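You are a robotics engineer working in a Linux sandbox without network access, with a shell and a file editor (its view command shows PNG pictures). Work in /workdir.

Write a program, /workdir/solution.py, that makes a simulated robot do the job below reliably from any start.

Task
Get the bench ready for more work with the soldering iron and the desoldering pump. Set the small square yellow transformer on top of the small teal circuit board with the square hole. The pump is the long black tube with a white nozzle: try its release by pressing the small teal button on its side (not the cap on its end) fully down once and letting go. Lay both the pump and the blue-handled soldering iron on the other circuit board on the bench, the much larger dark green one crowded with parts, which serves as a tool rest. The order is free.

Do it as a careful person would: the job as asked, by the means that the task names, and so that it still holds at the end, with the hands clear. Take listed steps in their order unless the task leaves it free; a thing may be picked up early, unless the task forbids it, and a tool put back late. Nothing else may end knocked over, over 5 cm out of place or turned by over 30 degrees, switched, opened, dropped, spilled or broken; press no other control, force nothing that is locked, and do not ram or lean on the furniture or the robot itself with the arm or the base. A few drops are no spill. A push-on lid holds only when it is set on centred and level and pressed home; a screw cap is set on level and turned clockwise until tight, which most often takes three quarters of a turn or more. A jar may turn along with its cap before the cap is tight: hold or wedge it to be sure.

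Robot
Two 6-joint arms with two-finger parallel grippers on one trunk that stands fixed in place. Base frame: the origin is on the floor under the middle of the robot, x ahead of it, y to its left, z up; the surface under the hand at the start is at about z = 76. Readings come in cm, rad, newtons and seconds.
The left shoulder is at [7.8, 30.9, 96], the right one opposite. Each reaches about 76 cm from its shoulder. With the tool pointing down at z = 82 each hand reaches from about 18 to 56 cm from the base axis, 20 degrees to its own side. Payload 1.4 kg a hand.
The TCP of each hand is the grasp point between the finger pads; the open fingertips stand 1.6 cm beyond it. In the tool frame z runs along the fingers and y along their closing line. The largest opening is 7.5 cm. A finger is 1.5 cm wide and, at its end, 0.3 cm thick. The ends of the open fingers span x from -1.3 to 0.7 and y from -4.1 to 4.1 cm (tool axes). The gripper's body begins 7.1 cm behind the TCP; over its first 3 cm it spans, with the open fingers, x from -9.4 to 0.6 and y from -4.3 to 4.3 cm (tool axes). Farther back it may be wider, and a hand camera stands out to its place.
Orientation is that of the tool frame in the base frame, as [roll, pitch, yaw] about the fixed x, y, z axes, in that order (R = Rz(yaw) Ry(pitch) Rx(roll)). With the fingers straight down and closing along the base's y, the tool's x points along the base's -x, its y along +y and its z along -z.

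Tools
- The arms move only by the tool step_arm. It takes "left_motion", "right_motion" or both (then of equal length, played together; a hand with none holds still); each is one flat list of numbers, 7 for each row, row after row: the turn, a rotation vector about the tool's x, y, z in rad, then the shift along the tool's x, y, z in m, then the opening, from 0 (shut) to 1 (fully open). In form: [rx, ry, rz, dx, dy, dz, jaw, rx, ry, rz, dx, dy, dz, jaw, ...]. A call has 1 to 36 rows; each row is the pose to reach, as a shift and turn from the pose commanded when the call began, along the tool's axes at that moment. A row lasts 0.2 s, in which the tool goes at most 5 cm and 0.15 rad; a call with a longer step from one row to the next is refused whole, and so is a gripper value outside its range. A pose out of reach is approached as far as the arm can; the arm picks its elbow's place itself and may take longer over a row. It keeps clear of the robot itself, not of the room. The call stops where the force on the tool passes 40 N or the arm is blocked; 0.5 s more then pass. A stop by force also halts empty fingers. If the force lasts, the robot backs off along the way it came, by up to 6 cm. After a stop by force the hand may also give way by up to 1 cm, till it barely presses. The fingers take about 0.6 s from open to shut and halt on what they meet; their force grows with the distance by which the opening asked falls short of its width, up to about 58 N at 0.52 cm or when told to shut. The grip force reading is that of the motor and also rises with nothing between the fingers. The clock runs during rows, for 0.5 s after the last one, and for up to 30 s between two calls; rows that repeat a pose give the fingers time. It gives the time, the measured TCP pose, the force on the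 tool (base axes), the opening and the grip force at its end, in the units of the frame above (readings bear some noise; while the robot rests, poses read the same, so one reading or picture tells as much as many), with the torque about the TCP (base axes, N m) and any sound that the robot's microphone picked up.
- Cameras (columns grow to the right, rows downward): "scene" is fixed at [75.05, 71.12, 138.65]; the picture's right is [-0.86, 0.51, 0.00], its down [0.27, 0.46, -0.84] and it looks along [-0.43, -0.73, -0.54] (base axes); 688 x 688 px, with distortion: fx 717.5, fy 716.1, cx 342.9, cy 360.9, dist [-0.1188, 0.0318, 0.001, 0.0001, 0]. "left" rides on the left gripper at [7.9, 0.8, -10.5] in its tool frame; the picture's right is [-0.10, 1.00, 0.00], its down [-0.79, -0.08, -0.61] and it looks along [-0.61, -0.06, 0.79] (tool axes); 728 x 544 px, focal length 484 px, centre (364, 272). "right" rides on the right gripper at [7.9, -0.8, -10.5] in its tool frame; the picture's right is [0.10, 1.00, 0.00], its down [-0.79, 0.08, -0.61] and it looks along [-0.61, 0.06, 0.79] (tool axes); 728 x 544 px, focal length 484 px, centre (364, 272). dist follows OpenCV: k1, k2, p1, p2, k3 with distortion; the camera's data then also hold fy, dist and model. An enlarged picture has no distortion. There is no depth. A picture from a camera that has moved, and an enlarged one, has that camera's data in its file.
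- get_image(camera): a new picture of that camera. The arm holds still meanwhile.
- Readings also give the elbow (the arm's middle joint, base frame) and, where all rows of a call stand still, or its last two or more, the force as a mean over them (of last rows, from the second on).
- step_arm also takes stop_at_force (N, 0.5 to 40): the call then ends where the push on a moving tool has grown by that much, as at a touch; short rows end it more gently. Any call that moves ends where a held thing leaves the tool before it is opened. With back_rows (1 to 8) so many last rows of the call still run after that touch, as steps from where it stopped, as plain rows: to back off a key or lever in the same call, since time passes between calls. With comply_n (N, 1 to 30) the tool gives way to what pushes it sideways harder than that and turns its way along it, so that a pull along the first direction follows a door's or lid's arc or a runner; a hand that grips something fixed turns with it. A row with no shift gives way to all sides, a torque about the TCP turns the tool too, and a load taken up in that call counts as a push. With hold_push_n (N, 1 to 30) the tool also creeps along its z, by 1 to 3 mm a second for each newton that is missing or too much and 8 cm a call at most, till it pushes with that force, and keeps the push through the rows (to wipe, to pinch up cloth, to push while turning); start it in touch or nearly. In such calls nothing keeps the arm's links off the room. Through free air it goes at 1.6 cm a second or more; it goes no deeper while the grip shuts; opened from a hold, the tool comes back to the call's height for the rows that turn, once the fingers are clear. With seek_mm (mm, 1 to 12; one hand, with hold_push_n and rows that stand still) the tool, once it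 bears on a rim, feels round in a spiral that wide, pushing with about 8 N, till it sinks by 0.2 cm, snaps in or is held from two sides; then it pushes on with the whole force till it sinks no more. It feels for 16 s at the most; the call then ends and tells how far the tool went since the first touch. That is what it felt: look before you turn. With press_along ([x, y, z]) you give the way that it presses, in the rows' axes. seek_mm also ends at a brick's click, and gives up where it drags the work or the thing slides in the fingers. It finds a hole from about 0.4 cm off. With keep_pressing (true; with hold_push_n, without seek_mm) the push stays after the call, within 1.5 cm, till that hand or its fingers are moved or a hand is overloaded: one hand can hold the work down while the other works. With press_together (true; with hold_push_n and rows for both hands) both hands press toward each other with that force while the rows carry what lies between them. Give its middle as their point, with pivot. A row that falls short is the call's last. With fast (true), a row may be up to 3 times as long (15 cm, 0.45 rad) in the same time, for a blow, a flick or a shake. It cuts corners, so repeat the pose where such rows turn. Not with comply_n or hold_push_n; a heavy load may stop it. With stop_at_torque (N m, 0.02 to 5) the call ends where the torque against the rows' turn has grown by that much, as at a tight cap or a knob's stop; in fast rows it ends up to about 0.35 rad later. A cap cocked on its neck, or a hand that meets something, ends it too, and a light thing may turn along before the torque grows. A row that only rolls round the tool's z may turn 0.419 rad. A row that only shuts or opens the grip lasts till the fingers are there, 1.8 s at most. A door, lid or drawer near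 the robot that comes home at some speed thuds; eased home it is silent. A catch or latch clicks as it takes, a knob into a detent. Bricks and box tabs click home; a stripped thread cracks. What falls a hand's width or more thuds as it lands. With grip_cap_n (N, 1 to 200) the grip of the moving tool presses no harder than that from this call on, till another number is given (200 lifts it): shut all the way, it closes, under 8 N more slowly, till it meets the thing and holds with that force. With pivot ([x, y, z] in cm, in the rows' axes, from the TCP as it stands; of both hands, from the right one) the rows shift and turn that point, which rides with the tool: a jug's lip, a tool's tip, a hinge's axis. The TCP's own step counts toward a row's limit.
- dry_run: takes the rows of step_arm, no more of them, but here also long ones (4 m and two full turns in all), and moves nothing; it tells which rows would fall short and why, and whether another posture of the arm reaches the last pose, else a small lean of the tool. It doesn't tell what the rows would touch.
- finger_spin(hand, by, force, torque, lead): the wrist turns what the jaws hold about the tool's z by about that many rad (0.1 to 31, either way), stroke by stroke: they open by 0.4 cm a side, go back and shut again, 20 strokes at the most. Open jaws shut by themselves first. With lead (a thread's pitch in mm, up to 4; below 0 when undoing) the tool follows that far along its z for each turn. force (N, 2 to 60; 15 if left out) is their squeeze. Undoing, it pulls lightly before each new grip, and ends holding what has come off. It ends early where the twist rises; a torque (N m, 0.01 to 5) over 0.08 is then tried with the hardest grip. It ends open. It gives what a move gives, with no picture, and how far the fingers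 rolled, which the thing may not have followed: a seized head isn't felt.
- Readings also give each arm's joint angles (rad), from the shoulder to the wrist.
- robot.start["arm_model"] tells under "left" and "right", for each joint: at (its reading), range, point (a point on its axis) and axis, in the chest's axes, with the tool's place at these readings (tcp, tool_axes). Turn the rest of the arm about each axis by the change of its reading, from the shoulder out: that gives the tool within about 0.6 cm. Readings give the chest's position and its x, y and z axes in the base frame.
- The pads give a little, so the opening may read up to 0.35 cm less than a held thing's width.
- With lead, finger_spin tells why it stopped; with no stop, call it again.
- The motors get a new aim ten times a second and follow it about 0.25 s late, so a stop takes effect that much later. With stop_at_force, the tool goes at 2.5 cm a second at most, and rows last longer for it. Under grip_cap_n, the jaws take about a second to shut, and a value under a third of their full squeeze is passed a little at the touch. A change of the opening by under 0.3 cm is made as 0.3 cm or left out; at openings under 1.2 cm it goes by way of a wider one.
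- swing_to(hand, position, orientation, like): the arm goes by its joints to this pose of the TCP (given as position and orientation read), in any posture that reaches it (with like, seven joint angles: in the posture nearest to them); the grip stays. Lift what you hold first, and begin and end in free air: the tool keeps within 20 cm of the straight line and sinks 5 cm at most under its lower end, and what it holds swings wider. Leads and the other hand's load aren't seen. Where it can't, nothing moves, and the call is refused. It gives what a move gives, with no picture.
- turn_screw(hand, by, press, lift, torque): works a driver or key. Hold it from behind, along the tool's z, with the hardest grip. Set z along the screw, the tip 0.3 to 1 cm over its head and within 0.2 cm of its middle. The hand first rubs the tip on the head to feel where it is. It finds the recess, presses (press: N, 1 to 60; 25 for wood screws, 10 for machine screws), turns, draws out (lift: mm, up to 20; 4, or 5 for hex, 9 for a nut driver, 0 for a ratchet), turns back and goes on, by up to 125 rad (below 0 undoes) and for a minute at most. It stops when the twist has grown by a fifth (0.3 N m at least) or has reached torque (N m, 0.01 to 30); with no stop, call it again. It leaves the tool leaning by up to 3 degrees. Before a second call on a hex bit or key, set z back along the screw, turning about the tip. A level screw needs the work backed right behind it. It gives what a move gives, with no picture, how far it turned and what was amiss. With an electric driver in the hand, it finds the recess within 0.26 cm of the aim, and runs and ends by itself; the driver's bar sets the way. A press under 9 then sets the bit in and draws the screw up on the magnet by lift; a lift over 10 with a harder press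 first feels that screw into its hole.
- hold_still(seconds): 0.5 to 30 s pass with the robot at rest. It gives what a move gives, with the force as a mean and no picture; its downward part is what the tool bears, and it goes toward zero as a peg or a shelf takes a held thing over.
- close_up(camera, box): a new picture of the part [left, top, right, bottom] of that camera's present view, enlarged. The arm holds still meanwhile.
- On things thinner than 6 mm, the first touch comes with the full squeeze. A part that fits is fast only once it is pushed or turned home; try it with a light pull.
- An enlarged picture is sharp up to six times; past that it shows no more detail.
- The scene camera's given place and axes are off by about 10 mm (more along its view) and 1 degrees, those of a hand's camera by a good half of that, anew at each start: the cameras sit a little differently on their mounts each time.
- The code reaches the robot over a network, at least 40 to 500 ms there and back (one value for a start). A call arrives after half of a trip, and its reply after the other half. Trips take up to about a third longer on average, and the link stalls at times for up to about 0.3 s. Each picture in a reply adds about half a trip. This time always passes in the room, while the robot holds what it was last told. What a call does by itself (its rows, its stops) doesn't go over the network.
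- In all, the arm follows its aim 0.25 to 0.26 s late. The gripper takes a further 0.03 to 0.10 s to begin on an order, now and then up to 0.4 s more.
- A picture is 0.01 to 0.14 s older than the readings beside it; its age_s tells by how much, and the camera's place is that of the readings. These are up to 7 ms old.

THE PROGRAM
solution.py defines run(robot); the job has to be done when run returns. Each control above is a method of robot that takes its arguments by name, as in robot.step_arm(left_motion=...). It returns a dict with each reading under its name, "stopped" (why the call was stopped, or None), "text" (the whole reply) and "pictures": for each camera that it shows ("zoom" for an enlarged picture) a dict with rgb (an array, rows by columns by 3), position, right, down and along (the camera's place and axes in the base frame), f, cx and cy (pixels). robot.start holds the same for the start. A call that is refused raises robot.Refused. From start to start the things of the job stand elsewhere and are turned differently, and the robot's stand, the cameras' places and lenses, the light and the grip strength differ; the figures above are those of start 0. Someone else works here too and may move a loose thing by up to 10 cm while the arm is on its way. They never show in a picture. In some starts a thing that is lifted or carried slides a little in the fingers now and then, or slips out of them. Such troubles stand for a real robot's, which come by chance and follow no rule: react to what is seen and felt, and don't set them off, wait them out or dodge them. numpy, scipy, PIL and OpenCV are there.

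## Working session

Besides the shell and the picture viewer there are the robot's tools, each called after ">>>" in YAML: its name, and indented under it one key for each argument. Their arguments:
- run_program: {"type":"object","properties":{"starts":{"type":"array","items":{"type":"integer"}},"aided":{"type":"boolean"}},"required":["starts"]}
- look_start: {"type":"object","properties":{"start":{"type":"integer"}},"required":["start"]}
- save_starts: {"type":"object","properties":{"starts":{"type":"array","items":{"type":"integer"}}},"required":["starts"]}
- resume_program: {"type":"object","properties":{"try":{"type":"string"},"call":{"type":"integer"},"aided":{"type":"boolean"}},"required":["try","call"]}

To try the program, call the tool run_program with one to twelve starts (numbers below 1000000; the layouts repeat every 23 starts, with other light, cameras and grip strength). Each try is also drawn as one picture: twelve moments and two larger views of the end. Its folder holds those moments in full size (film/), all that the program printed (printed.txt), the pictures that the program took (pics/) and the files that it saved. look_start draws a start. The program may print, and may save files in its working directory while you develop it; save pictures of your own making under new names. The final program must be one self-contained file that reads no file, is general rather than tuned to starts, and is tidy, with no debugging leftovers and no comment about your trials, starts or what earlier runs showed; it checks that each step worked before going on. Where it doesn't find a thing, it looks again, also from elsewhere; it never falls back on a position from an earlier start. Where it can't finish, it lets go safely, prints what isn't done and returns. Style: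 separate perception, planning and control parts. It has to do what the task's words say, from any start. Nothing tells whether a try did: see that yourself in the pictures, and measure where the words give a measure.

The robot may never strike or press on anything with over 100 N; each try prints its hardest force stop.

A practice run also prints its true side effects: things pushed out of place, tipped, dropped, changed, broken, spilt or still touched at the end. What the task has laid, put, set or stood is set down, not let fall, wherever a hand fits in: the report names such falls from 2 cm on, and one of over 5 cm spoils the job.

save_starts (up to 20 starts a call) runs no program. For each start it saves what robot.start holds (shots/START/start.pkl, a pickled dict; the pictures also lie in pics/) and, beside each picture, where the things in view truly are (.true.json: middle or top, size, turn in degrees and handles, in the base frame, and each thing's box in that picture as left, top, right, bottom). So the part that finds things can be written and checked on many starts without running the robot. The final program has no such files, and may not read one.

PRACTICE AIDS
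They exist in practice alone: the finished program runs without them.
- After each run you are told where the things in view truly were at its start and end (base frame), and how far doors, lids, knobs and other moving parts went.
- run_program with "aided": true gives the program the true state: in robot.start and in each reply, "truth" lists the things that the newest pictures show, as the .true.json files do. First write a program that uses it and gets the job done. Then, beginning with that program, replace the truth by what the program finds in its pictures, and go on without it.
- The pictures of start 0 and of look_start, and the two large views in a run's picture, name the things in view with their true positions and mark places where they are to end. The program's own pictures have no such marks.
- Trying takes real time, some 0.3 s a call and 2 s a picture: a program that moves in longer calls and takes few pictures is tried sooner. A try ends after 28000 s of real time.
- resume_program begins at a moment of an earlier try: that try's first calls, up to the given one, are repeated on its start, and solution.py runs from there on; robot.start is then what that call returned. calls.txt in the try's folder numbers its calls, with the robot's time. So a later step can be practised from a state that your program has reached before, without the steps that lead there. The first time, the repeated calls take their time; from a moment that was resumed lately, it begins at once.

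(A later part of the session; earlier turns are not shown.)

View /workdir/dev/m.jpg

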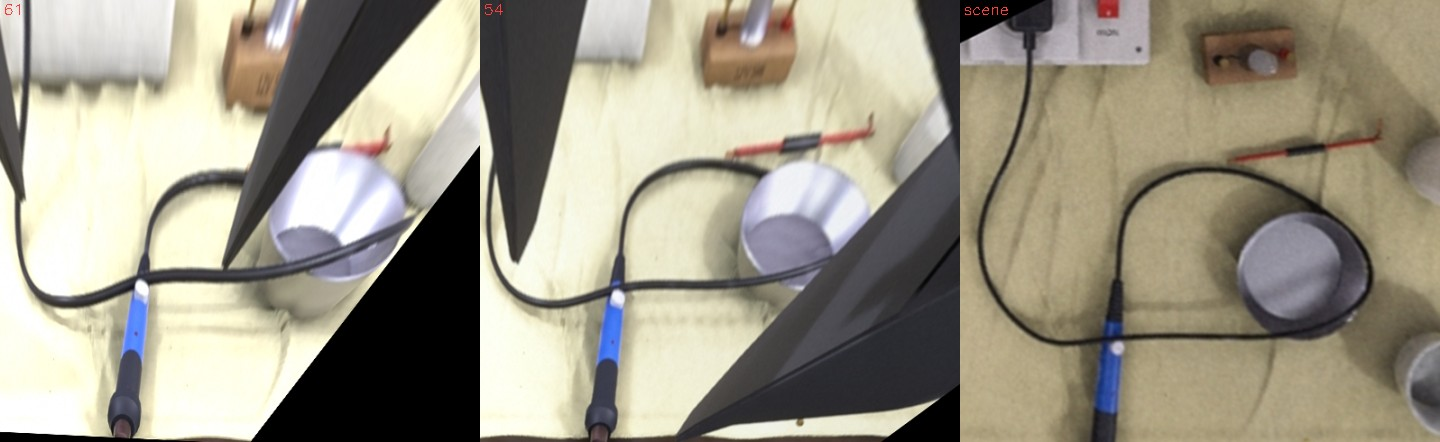

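```bash
cd /workdir && wc -l src/* && cat src/10_head.py src/20_camera.py
```

```text
  258 src/10_head.py
  224 src/20_camera.py
  532 src/30_find.py
  271 src/40_plan.py
  147 src/50_control.py
  288 src/60_task.py
 1720 total
"""Tidies a soldering bench with two arms.

The hand cameras first calibrate the arms against the bench top. Then the iron is laid on the
green board. The pump is rolled onto its side, its release is squeezed down once between the
fingers, and it is laid beside the iron. The transformer is set on the teal board. Every step is
looked at again before the next one. Lengths are in cm, angles in rad, poses are 4 x 4 matrices.
"""
import heapq
import itertools
from contextlib import suppress
from dataclasses import dataclass, replace
from functools import cache, cached_property, partial

import cv2
import numpy as np
from scipy.ndimage import map_coordinates
from scipy.optimize import least_squares
from scipy.spatial.transform import Rotation

HANDS = ("left", "right")
SIDE = {"left": 1, "right": -1}
OTHER = {"left": "right", "right": "left"}
DEG = np.pi / 180
UP = np.array([0.0, 0.0, 1.0])
FINGERS_DOWN = np.diag([-1.0, 1.0, -1.0])
BENCH_Z = 76.0
FULL_OPENING = 7.5


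class StepFailed(Exception):
    """A step did not work as planned; it may be tried again."""


class HeldBack(StepFailed):
    """The carried thing does not come along freely."""


# ----------------------------------------------------------------------------------------------
# Geometry and kinematics
# ----------------------------------------------------------------------------------------------

def turn(rotvec):
    return cv2.Rodrigues(np.asarray(rotvec, float))[0]


def turn_vector(rotation):
    return Rotation.from_matrix(rotation).as_rotvec()


def pose_of(position=(0, 0, 0), rotation=np.eye(3)):
    pose = np.eye(4)
    pose[:3, :3], pose[:3, 3] = rotation, position
    return pose


def inverse(pose):
    return pose_of(-pose[:3, :3].T @ pose[:3, 3], pose[:3, :3].T)


def moved(pose, shift):
    """The pose shifted along the base's axes."""
    return pose_of(pose[:3, 3] + shift, pose[:3, :3])


def transform(pose, points):
    return np.asarray(points, float) @ pose[:3, :3].T + pose[:3, 3]


def transform_all(poses, points):
    return points @ poses[:, :3, :3].transpose(0, 2, 1) + poses[:, None, :3, 3]


def separation(a, b):
    """Distance and angle between two poses."""
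    return norm(a[:3, 3] - b[:3, 3]), norm(turn_vector(a[:3, :3].T @ b[:3, :3]))


def norm(vectors):
    return np.linalg.norm(vectors, axis=-1)


def unit(vectors):
    return vectors / (norm(vectors)[..., None] + 1e-12)


def heading(yaw):
    return np.array([np.cos(yaw), np.sin(yaw), 0.0])


def yaw_of(vector):
    return np.arctan2(vector[1], vector[0])


def roll_of(pose):
    return np.arctan2(pose[2, 1], pose[2, 2])


def wrap(angle, period=2 * np.pi):
    return (angle + period / 2) % period - period / 2


def level_pose(position, yaw):
    return pose_of(position, turn([0, 0, yaw]))


def levelled(pose):
    return level_pose(pose[:3, 3], yaw_of(pose[:3, 0]))


def with_roll(pose, roll):
    """The pose turned about its x axis till it has this roll."""
    return levelled(pose) @ pose_of(rotation=turn([0, -np.arcsin(pose[2, 0]), 0]) @ turn([roll, 0, 0]))


def backed(tool, distance):
    """The tool's pose drawn back along its fingers."""
    return moved(tool, -distance * tool[:3, 2])


def tool_pose(position, yaw=0.0, pitch=0.0, roll=0.0):
    """Fingers down and camera facing `yaw`; they lean ahead by `pitch` and left by `roll`."""
    rotation = turn([0, 0, yaw]) @ turn([roll, 0, 0]) @ turn([0, -pitch, 0])
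    return pose_of(position, rotation @ FINGERS_DOWN)


def tool_angles(pose):
    """The yaw, pitch and roll that `tool_pose` would take for this pose."""
    return np.array([np.arctan2(-pose[0, 1], pose[1, 1]), np.arctan2(-pose[2, 0], -pose[2, 2]),
                     np.arcsin(np.clip(pose[2, 1], -1, 1))])


class ArmModel:
    """One arm's kinematics, with the errors of its readings and of its camera's mount."""

    JOINTS = [0, 1, 3, 4, 5, 6]
    LINK_WEIGHTS = np.array([0.0, 10.0, 9.0, 5.0, 0.0, 10.0])
    LIMIT_MARGIN = 0.03
    ELBOW_RANGE = (0.5, 2.8)
    STRETCH_RESERVE = 0.2
    LONGEST = 60.0

    def __init__(self, start, hand):
        model = start["arm_model"][hand]
        chest = pose_of(start["chest position"], np.array(start["chest axes"]).T)
        self.home = np.array(model["at"])[self.JOINTS]
        self.points = transform(chest, model["point"])[self.JOINTS]
        self.axes = unit(np.array(model["axis"])[self.JOINTS] @ chest[:3, :3].T)
        self.tool = chest @ pose_of(model["tcp"], np.array(model["tool_axes"]).T)
        self.tool[:3, :3] = turn(turn_vector(self.tool[:3, :3]))
        self.wrist = transform(inverse(self.tool), self.points[5]) - [0, 0, 3.5]
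        limits = np.array(model["range"])[self.JOINTS] + [self.LIMIT_MARGIN, -self.LIMIT_MARGIN]
        limits[2] = self.ELBOW_RANGE
        self.low, self.high = limits.T
        self.offsets = np.zeros(6)
        self.softness = np.zeros(6)
        self.base_shift = np.zeros(3)
        self.mount_error = np.eye(4)

    def chain(self, angles):
        """The tool's pose, and a point on each joint's axis and its direction."""
        rotation, shift, points, axes = np.eye(3), np.zeros(3), [], []
        for point, axis, change in zip(self.points, self.axes, angles - self.home):
            points.append(rotation @ point + shift)
            axes.append(rotation @ axis)
            rotation = rotation @ turn(axis * change)
            shift = points[-1] - rotation @ point
        return pose_of(shift, rotation) @ self.tool, np.array(points), np.array(axes)

    def gravity_torques(self, angles):
        tool, points, axes = self.chain(angles)
        middles = (points + np.vstack([points[1:], points[5] + 6 * tool[:3, 2]])) / 2
        levers = [self.LINK_WEIGHTS[j:] @ (middles[j:] - points[j]) / 100 for j in range(6)]
        return np.sum(np.cross(levers, -UP) * axes, axis=1)

    def angle_errors(self, angles):
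        return self.offsets + self.softness * self.gravity_torques(angles)

    def read_pose(self, angles):
        return self.chain(angles)[0]

    def true_pose(self, angles):
        return moved(self.read_pose(angles + self.angle_errors(angles)), self.base_shift)

    def bearing(self, position):
        """The direction from the shoulder to a place."""
        return yaw_of(position - self.points[0])

    def solve(self, pose, seed=None):
        """The joint readings at which the tool truly has this pose, or None."""
        angles = self.home.copy() if seed is None else seed.copy()
        if seed is None:
            angles[0] += self.axes[0, 2] * (self.bearing(pose[:3, 3]) - self.bearing(self.points[3]))
        goal = moved(pose, -self.base_shift)
        for _ in range(2):
            errors, last = self.angle_errors(angles), np.inf
            for step in itertools.count():
                tool, points, axes = self.chain(angles + errors)
                miss = np.r_[(goal[:3, 3] - tool[:3, 3]) / 20, turn_vector(goal[:3, :3] @ tool[:3, :3].T)]
                if norm(miss) < 5e-4:
                    break
                if step > 30 or (step > 5 and norm(miss) > 0.95 * last):
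                    return None
                last = norm(miss)
                jacobian = np.vstack([np.cross(axes, tool[:3, 3] - points).T / 20, axes.T])
                change = np.linalg.solve(jacobian.T @ jacobian + 1e-3 * np.eye(6), jacobian.T @ miss)
                angles = np.clip(angles + change / max(1.0, abs(change).max() / 0.6), self.low, self.high)
        return angles

    def line(self, start, end, step, swing=0.12):
        """Poses along a straight way on which the hand never turns to face its shoulder."""
        a, b = (np.r_[pose[:3, 3], tool_angles(pose)] for pose in (start, end))
        for values in (a, b):
            values[3] = self.bearing(values[:3]) + wrap(values[3] - self.bearing(values[:3]))
        count = int(max(norm(b[:3] - a[:3]) / step, abs(b[3:] - a[3:]).sum() / swing)) + 1
        return [tool_pose(values[:3], *values[3:]) for values in np.linspace(a, b, count + 1)[1:]]

    def way(self, angles, end, step):
        """Joint readings along a way to a pose: straight if the arm can follow that, else bowed."""
        line = self.line(self.true_pose(angles), end, step)
        for bow in (0, 1, 3, 6, 9, 13, -4, -8):
            way = [angles]
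            for count, pose in enumerate(line, 1):
                inwards = -bow * np.sin(np.pi * count / len(line)) * heading(self.bearing(pose[:3, 3]))
                way.append(self.solve(moved(pose, inwards), way[-1]))
                if way[-1] is None or abs(way[-1] - way[-2]).max() > 0.6:
                    break
            else:
                return way[1:]
        for goal in (self.solve(end, angles), self.solve(end)):
            if goal is not None:
                return self.swing(angles, goal)
        raise StepFailed("a pose is out of the arm's reach")

    def swing(self, angles, goal):
        """A way on which all joints turn evenly, but for the shoulder, which keeps the tool from sinking."""
        way = np.linspace(angles, goal, int(abs(goal - angles).max() / 0.06) + 2)
        heights = np.linspace(self.read_pose(angles)[2, 3], self.read_pose(goal)[2, 3], len(way))
        for stop, height in itertools.chain(*[zip(way, heights) for _ in range(2)]):
            tool, points, axes = self.chain(stop)
            stop[1] += max(0, height - tool[2, 3]) / np.cross(axes[1], tool[:3, 3] - points[1])[2]
        return list(way[1:])

    def may_reach(self, pose):
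        """A quick test that rules out poses too far away or turned too far."""
        wrist = transform(pose, self.wrist)
        sideways = np.array([self.points[0, 1] - wrist[1], wrist[0] - self.points[0, 0], 0])
        return norm(wrist - self.points[0]) < self.LONGEST and unit(sideways) @ pose[:3, 1] > -0.45

    def reaches(self, *poses, slack=0.1):
        """Whether the arm gets to all these poses with `slack` left in each joint."""
        angles, low = None, self.low + [0, 0, min(2 * slack, self.STRETCH_RESERVE), 0, 0, 0]
        for pose in poses:
            angles = self.solve(pose, angles)
            if angles is None or min((angles - low).min(), (self.high - angles).min()) < slack:
                return False
        return True


# ----------------------------------------------------------------------------------------------
# Perception: pictures and calibration
# ----------------------------------------------------------------------------------------------

# Edges of a fully open finger in the tool frame, with the number of samples on each.
FINGER_EDGES = [
    ((0.52, 3.89, 1.60), (0.25, 3.80, 1.73), 4), ((0.25, 3.80, 1.73), (-0.80, 3.75, 1.45), 8),
    ((-0.80, 3.75, 1.45), (-4.32, 3.92, -2.56), 30), ((0.52, 3.89, 1.60), (0.53, 4.08, 1.54), 4),
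    ((0.53, 4.08, 1.54), (0.55, 4.53, -1.17), 16), ((0.55, 4.53, -1.17), (0.58, 5.76, -4.20), 24),
    ((0.47, 4.08, -5.48), (-0.72, 4.12, -5.43), 10), ((0.50, 3.78, 0.59), (0.53, 4.10, -4.91), 16),
]
FINGER_HULL = np.array([(0.6, 3.7, 1.7), (0.6, 4.1, 1.7), (-0.9, 3.7, 1.6), (0.6, 6.2, -4.8),
                        (0.6, 6.3, -7.0), (0.6, 4.0, -7.0), (-7.5, 4.0, -6.0), (-7.5, 5.0, -6.0)])
PALM_HULL = np.array(list(itertools.product((0.8, -9.4), (-7.0, 7.0), (-6.0, -9.0))))
MIRROR = np.array([1.0, -1.0, 1.0])


def disc(radius):
    size = 2 * int(round(radius)) + 1
    return cv2.getStructuringElement(cv2.MORPH_ELLIPSE, (size, size))


def sample(image, pixels, outside=0.0):
    return map_coordinates(image, [pixels[..., 1], pixels[..., 0]], order=1, cval=outside)


class View:
    """A hand camera's picture, placed in the base frame by the arm's calibration."""

    def __init__(self, picture, hand, model, angles, opening):
        self.rgb = np.ascontiguousarray(picture["rgb"])
        self.hand, self.model, self.angles, self.opening = hand, model, angles, opening
        self.focal = picture["f"]
        self.centre = np.array([picture["cx"], picture["cy"]]) - 0.5
        axes = np.array([picture["right"], picture["down"], picture["along"]]).T
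        read_camera = pose_of(picture["position"], turn(turn_vector(axes)))
        self.read_mount = inverse(model.read_pose(angles)) @ read_camera
        self.place()

    def place(self):
        self.mount = self.read_mount @ self.model.mount_error
        self.tool = self.model.true_pose(self.angles)
        self.camera = self.tool @ self.mount
        self.eye = self.camera[:3, 3]

    def project(self, points, camera=None):
        local = transform(inverse(self.camera if camera is None else camera), points)
        return local[..., :2] / np.maximum(local[..., 2:], 0.1) * self.focal + self.centre

    def shows(self, points):
        return sample(self.free, self.project(points)) > 0

    def local_rays(self, pixels):
        flat = (np.asarray(pixels, float) - self.centre) / self.focal
        return np.concatenate([flat, np.ones_like(flat[..., :1])], axis=-1)

    def on_level(self, pixels, z):
        """Where the pixels' rays meet the level z."""
        rays = self.local_rays(pixels) @ self.camera[:3, :3].T
        return self.eye + rays * (z - self.eye[2]) / np.minimum(rays[..., 2:], -1e-3)

    def from_above(self, image, corner, size, scale, z):
        """The image laid on the level z; rows run along x and columns along y from `corner`."""
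        lens = np.array([[self.focal, 0, self.centre[0]], [0, self.focal, self.centre[1]], [0, 0, 1]])
        grid = np.column_stack([[0, 1 / scale, 0], [1 / scale, 0, 0], np.r_[corner[:2], z] - self.eye])
        warp = lens @ self.camera[:3, :3].T @ grid
        rows, columns = int(size[0] * scale), int(size[1] * scale)
        flat = cv2.warpPerspective(image, warp, (columns, rows), flags=cv2.WARP_INVERSE_MAP | cv2.INTER_LINEAR)
        depth = warp[2, 0] * np.arange(columns) + warp[2, 1] * np.arange(rows)[:, None] + warp[2, 2]
        flat[depth < 2] = 0
        return flat

    @cached_property
    def free(self):
        """1 where the hand itself does not fill the picture."""
        mask = np.ones(self.rgb.shape[:2], np.uint8)
        finger = FINGER_HULL - [0, (FULL_OPENING - self.opening) / 2, 0]
        for hull in (finger, finger * MIRROR, PALM_HULL):
            cv2.fillConvexPoly(mask, cv2.convexHull(self.project(hull, self.mount).astype(np.int32)), 0)
        return cv2.erode(mask, disc(2))


def small_pose(values):
    return pose_of(values[:3], turn(values[3:] * DEG))


class FingerFit:
    """Finds the open fingers as the edges that all of a hand's pictures have in common."""

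    def __init__(self, views):
        self.view = views[0]
        points = np.vstack([np.linspace(a, b, 2 * n + 1)[1::2] for a, b, n in FINGER_EDGES])
        tangents = np.vstack([[np.subtract(b, a)] * n for a, b, n in FINGER_EDGES])
        self.points, tangents = np.vstack([points, points * MIRROR]), np.vstack([tangents, tangents * MIRROR])
        edges = np.percentile([self.edge_strength(view) for view in views], 30, axis=0).astype(np.float32)
        ridges = cv2.GaussianBlur(edges, (0, 0), 1.5) - cv2.GaussianBlur(edges, (0, 0), 6)
        wide = cv2.GaussianBlur(np.maximum(ridges, 0), (0, 0), 4)
        local = transform(inverse(self.view.read_mount), self.points[::2])
        shifts = np.array(list(itertools.product(np.arange(-2.1, 2.11, 0.15), repeat=3)))
        scores = np.concatenate([sample(wide, self.view.project(local - some[:, None], np.eye(4))).mean(axis=1)
                                 for some in np.array_split(shifts, 20)])
        self.error = np.r_[shifts[scores.argmax()], 0, 0, 0]
        for reach in (10, 7, 5, 4):
            mount = self.view.read_mount @ small_pose(self.error)
            pixels = self.view.project(self.points, mount)
            self.normals = unit(self.view.project(self.points + 0.01 * tangents, mount) - pixels)[:, ::-1] * [1, -1]
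            steps = np.arange(-reach, reach + 0.1, 0.25)
            profile = sample(ridges, pixels[:, None] + self.normals[:, None] * steps[:, None])
            self.found = pixels + self.normals * steps[profile.argmax(axis=1), None]
            self.seen = profile.max(axis=1) > 0.05
            self.error = least_squares(self.misses, self.error, loss="soft_l1").x

    @staticmethod
    def edge_strength(view):
        image = np.log(cv2.GaussianBlur(view.rgb.astype(np.float32), (0, 0), 1.2) + 10)
        slope = np.sqrt((cv2.Sobel(image, -1, 1, 0) ** 2 + cv2.Sobel(image, -1, 0, 1) ** 2).sum(axis=2))
        return slope / (slope + 0.3)

    def misses(self, error):
        pixels = self.view.project(self.points, self.view.read_mount @ small_pose(error))
        return np.r_[np.sum((pixels - self.found) * self.normals, axis=1) * self.seen, error / 0.45]


def flat_features(view, middle, span, z):
    """The places and descriptors of features in a square of the picture laid on the level z."""
    scale, corner = 14, middle - span / 2

    def flat(image):
        return view.from_above(image, corner, (span, span), scale, z)

    grey = cv2.createCLAHE(3, (6, 6)).apply(cv2.cvtColor(view.rgb, cv2.COLOR_RGB2GRAY))
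    mask = cv2.erode(flat(view.free), disc(7))
    keys, descriptors = cv2.SIFT_create(1500, contrastThreshold=0.02).detectAndCompute(flat(grey), mask)
    places = [[corner[0] + key.pt[1] / scale, corner[1] + key.pt[0] / scale, z] for key in keys]
    return np.reshape(places, (-1, 3)), descriptors


def pair_features(first, second, reach):
    """Pairs of places, at most `reach` apart, whose features look alike."""
    (places_a, marks_a), (places_b, marks_b) = first, second
    matches = cv2.BFMatcher().knnMatch(marks_a, marks_b, k=2) if min(len(places_a), len(places_b)) > 2 else []
    pairs = np.reshape([(places_a[best.queryIdx], places_b[best.trainIdx]) for best, rival in matches
                        if best.distance < 0.78 * rival.distance], (-1, 2, 3))
    return pairs[norm(pairs[:, 0] - pairs[:, 1]) < reach]


def near_boards(view):
    smooth = cv2.GaussianBlur(view.rgb.astype(np.float32), (0, 0), 3)
    return cv2.dilate((smooth[..., 1] > 1.15 * smooth[..., 0]).astype(np.uint8), disc(25))


def match_views(views):
    """For features seen twice: both views' numbers, both rays, and whether it lies on the bare bench."""
    features = [flat_features(view, view.eye + 20 * view.camera[:3, 2], 60, BENCH_Z) for view in views]
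    boards, found = [near_boards(view) for view in views], []
    for i, j in itertools.combinations(range(len(views)), 2):
        pairs = pair_features(features[i], features[j], 12)
        if len(pairs) < 12:
            continue
        pairs = pairs[np.flatnonzero(cv2.findHomography(pairs[:, 0, :2], pairs[:, 1, :2], cv2.RANSAC, 0.8)[1])]
        if len(pairs) < 10:
            continue
        first, second = views[i].project(pairs[:, 0]), views[j].project(pairs[:, 1])
        bare = sample(boards[i], first) == 0
        for group in (np.flatnonzero(bare), np.flatnonzero(~bare)):
            found += [(i, j, views[i].local_rays(first[k]), views[j].local_rays(second[k]), bare[k])
                      for k in group[::len(group) // 30 + 1]]
    return [np.array(column) for column in zip(*found)]


def calibrate(models, views):
    """Fits joint offsets, sag and camera mounts so that all views agree on the bench top."""
    fingers = {hand: FingerFit([view for view in views if view.hand == hand]) for hand in HANDS}
    for view in views:
        view.model.mount_error = small_pose(fingers[view.hand].error)
        view.place()
    matches = match_views(views)
    if not matches or len(matches[0]) < 100:
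        raise StepFailed("the hand cameras see too little of the bench")
    first, second, rays_first, rays_second, bare = matches
    torques = [view.model.gravity_torques(view.angles) for view in views]
    usual = np.array([0, 0, 0, 0, 0, 0, 0.04, 0.08, 0.7, 0, 0, 0])
    spread = np.array([1.5, 0.8, 0.8, 3.0, 2.0, 3.0, 0.04, 0.06, 0.3, 0.6, 0.6, 0.6])
    play = np.array([0, 0, 0, 0, 0.25 * DEG, 0])

    def adopt(values):
        for hand, own in zip(HANDS, values[:36].reshape(2, 18)):
            models[hand].offsets = own[:6] * DEG
            models[hand].softness = np.array([0, own[6], own[7], own[8], own[8], 0]) * DEG
            models[hand].base_shift = own[9:12]
            models[hand].mount_error = small_pose(own[12:])

    def camera_of(view, torque, loose):
        model = view.model
        tool = model.read_pose(view.angles + model.offsets + model.softness * torque + play * loose)
        return moved(tool, model.base_shift) @ view.read_mount @ model.mount_error

    def on_bench(cameras, rays):
        slopes = np.einsum("nij,nj->ni", cameras[:, :3, :3], rays)
        slopes = slopes[:, :2] / np.maximum(-slopes[:, 2:], 0.1)
        heights = cameras[:, 2, 3] - BENCH_Z
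        return cameras[:, :2, 3] + slopes * heights[:, None], slopes, heights * (1 + norm(slopes) ** 2) ** 0.75

    def misses(values, tolerance):
        adopt(values)
        cameras = np.array([camera_of(*given) for given in zip(views, torques, values[36:])])
        a, slope_a, range_a = on_bench(cameras[first], rays_first)
        b, slope_b, range_b = on_bench(cameras[second], rays_second)
        gap = (a - b) * (views[0].focal / np.hypot(range_a, range_b))[:, None]
        parallax = unit(slope_a - slope_b)
        pixels = np.r_[gap[:, 0] * parallax[:, 1] - gap[:, 1] * parallax[:, 0], np.sum(gap * parallax, axis=1)[bare]]
        parts = [0.7 * np.sign(pixels) * np.sqrt(np.log1p((pixels / tolerance) ** 2)), values[36:]]
        for hand, own in zip(HANDS, values[:36].reshape(2, 18)):
            parts += [(own[:12] - usual) / spread, np.arcsinh(fingers[hand].misses(own[12:]))]
        return np.concatenate(parts)

    values = np.r_[usual, fingers["left"].error, usual, fingers["right"].error, np.zeros(len(views))]
    for tolerance in (15.0, 3.0, 0.7):
        values = least_squares(misses, values, args=(tolerance,), max_nfev=10, ftol=1e-4).x
    adopt(values)
    for view in views:
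        view.place()
```

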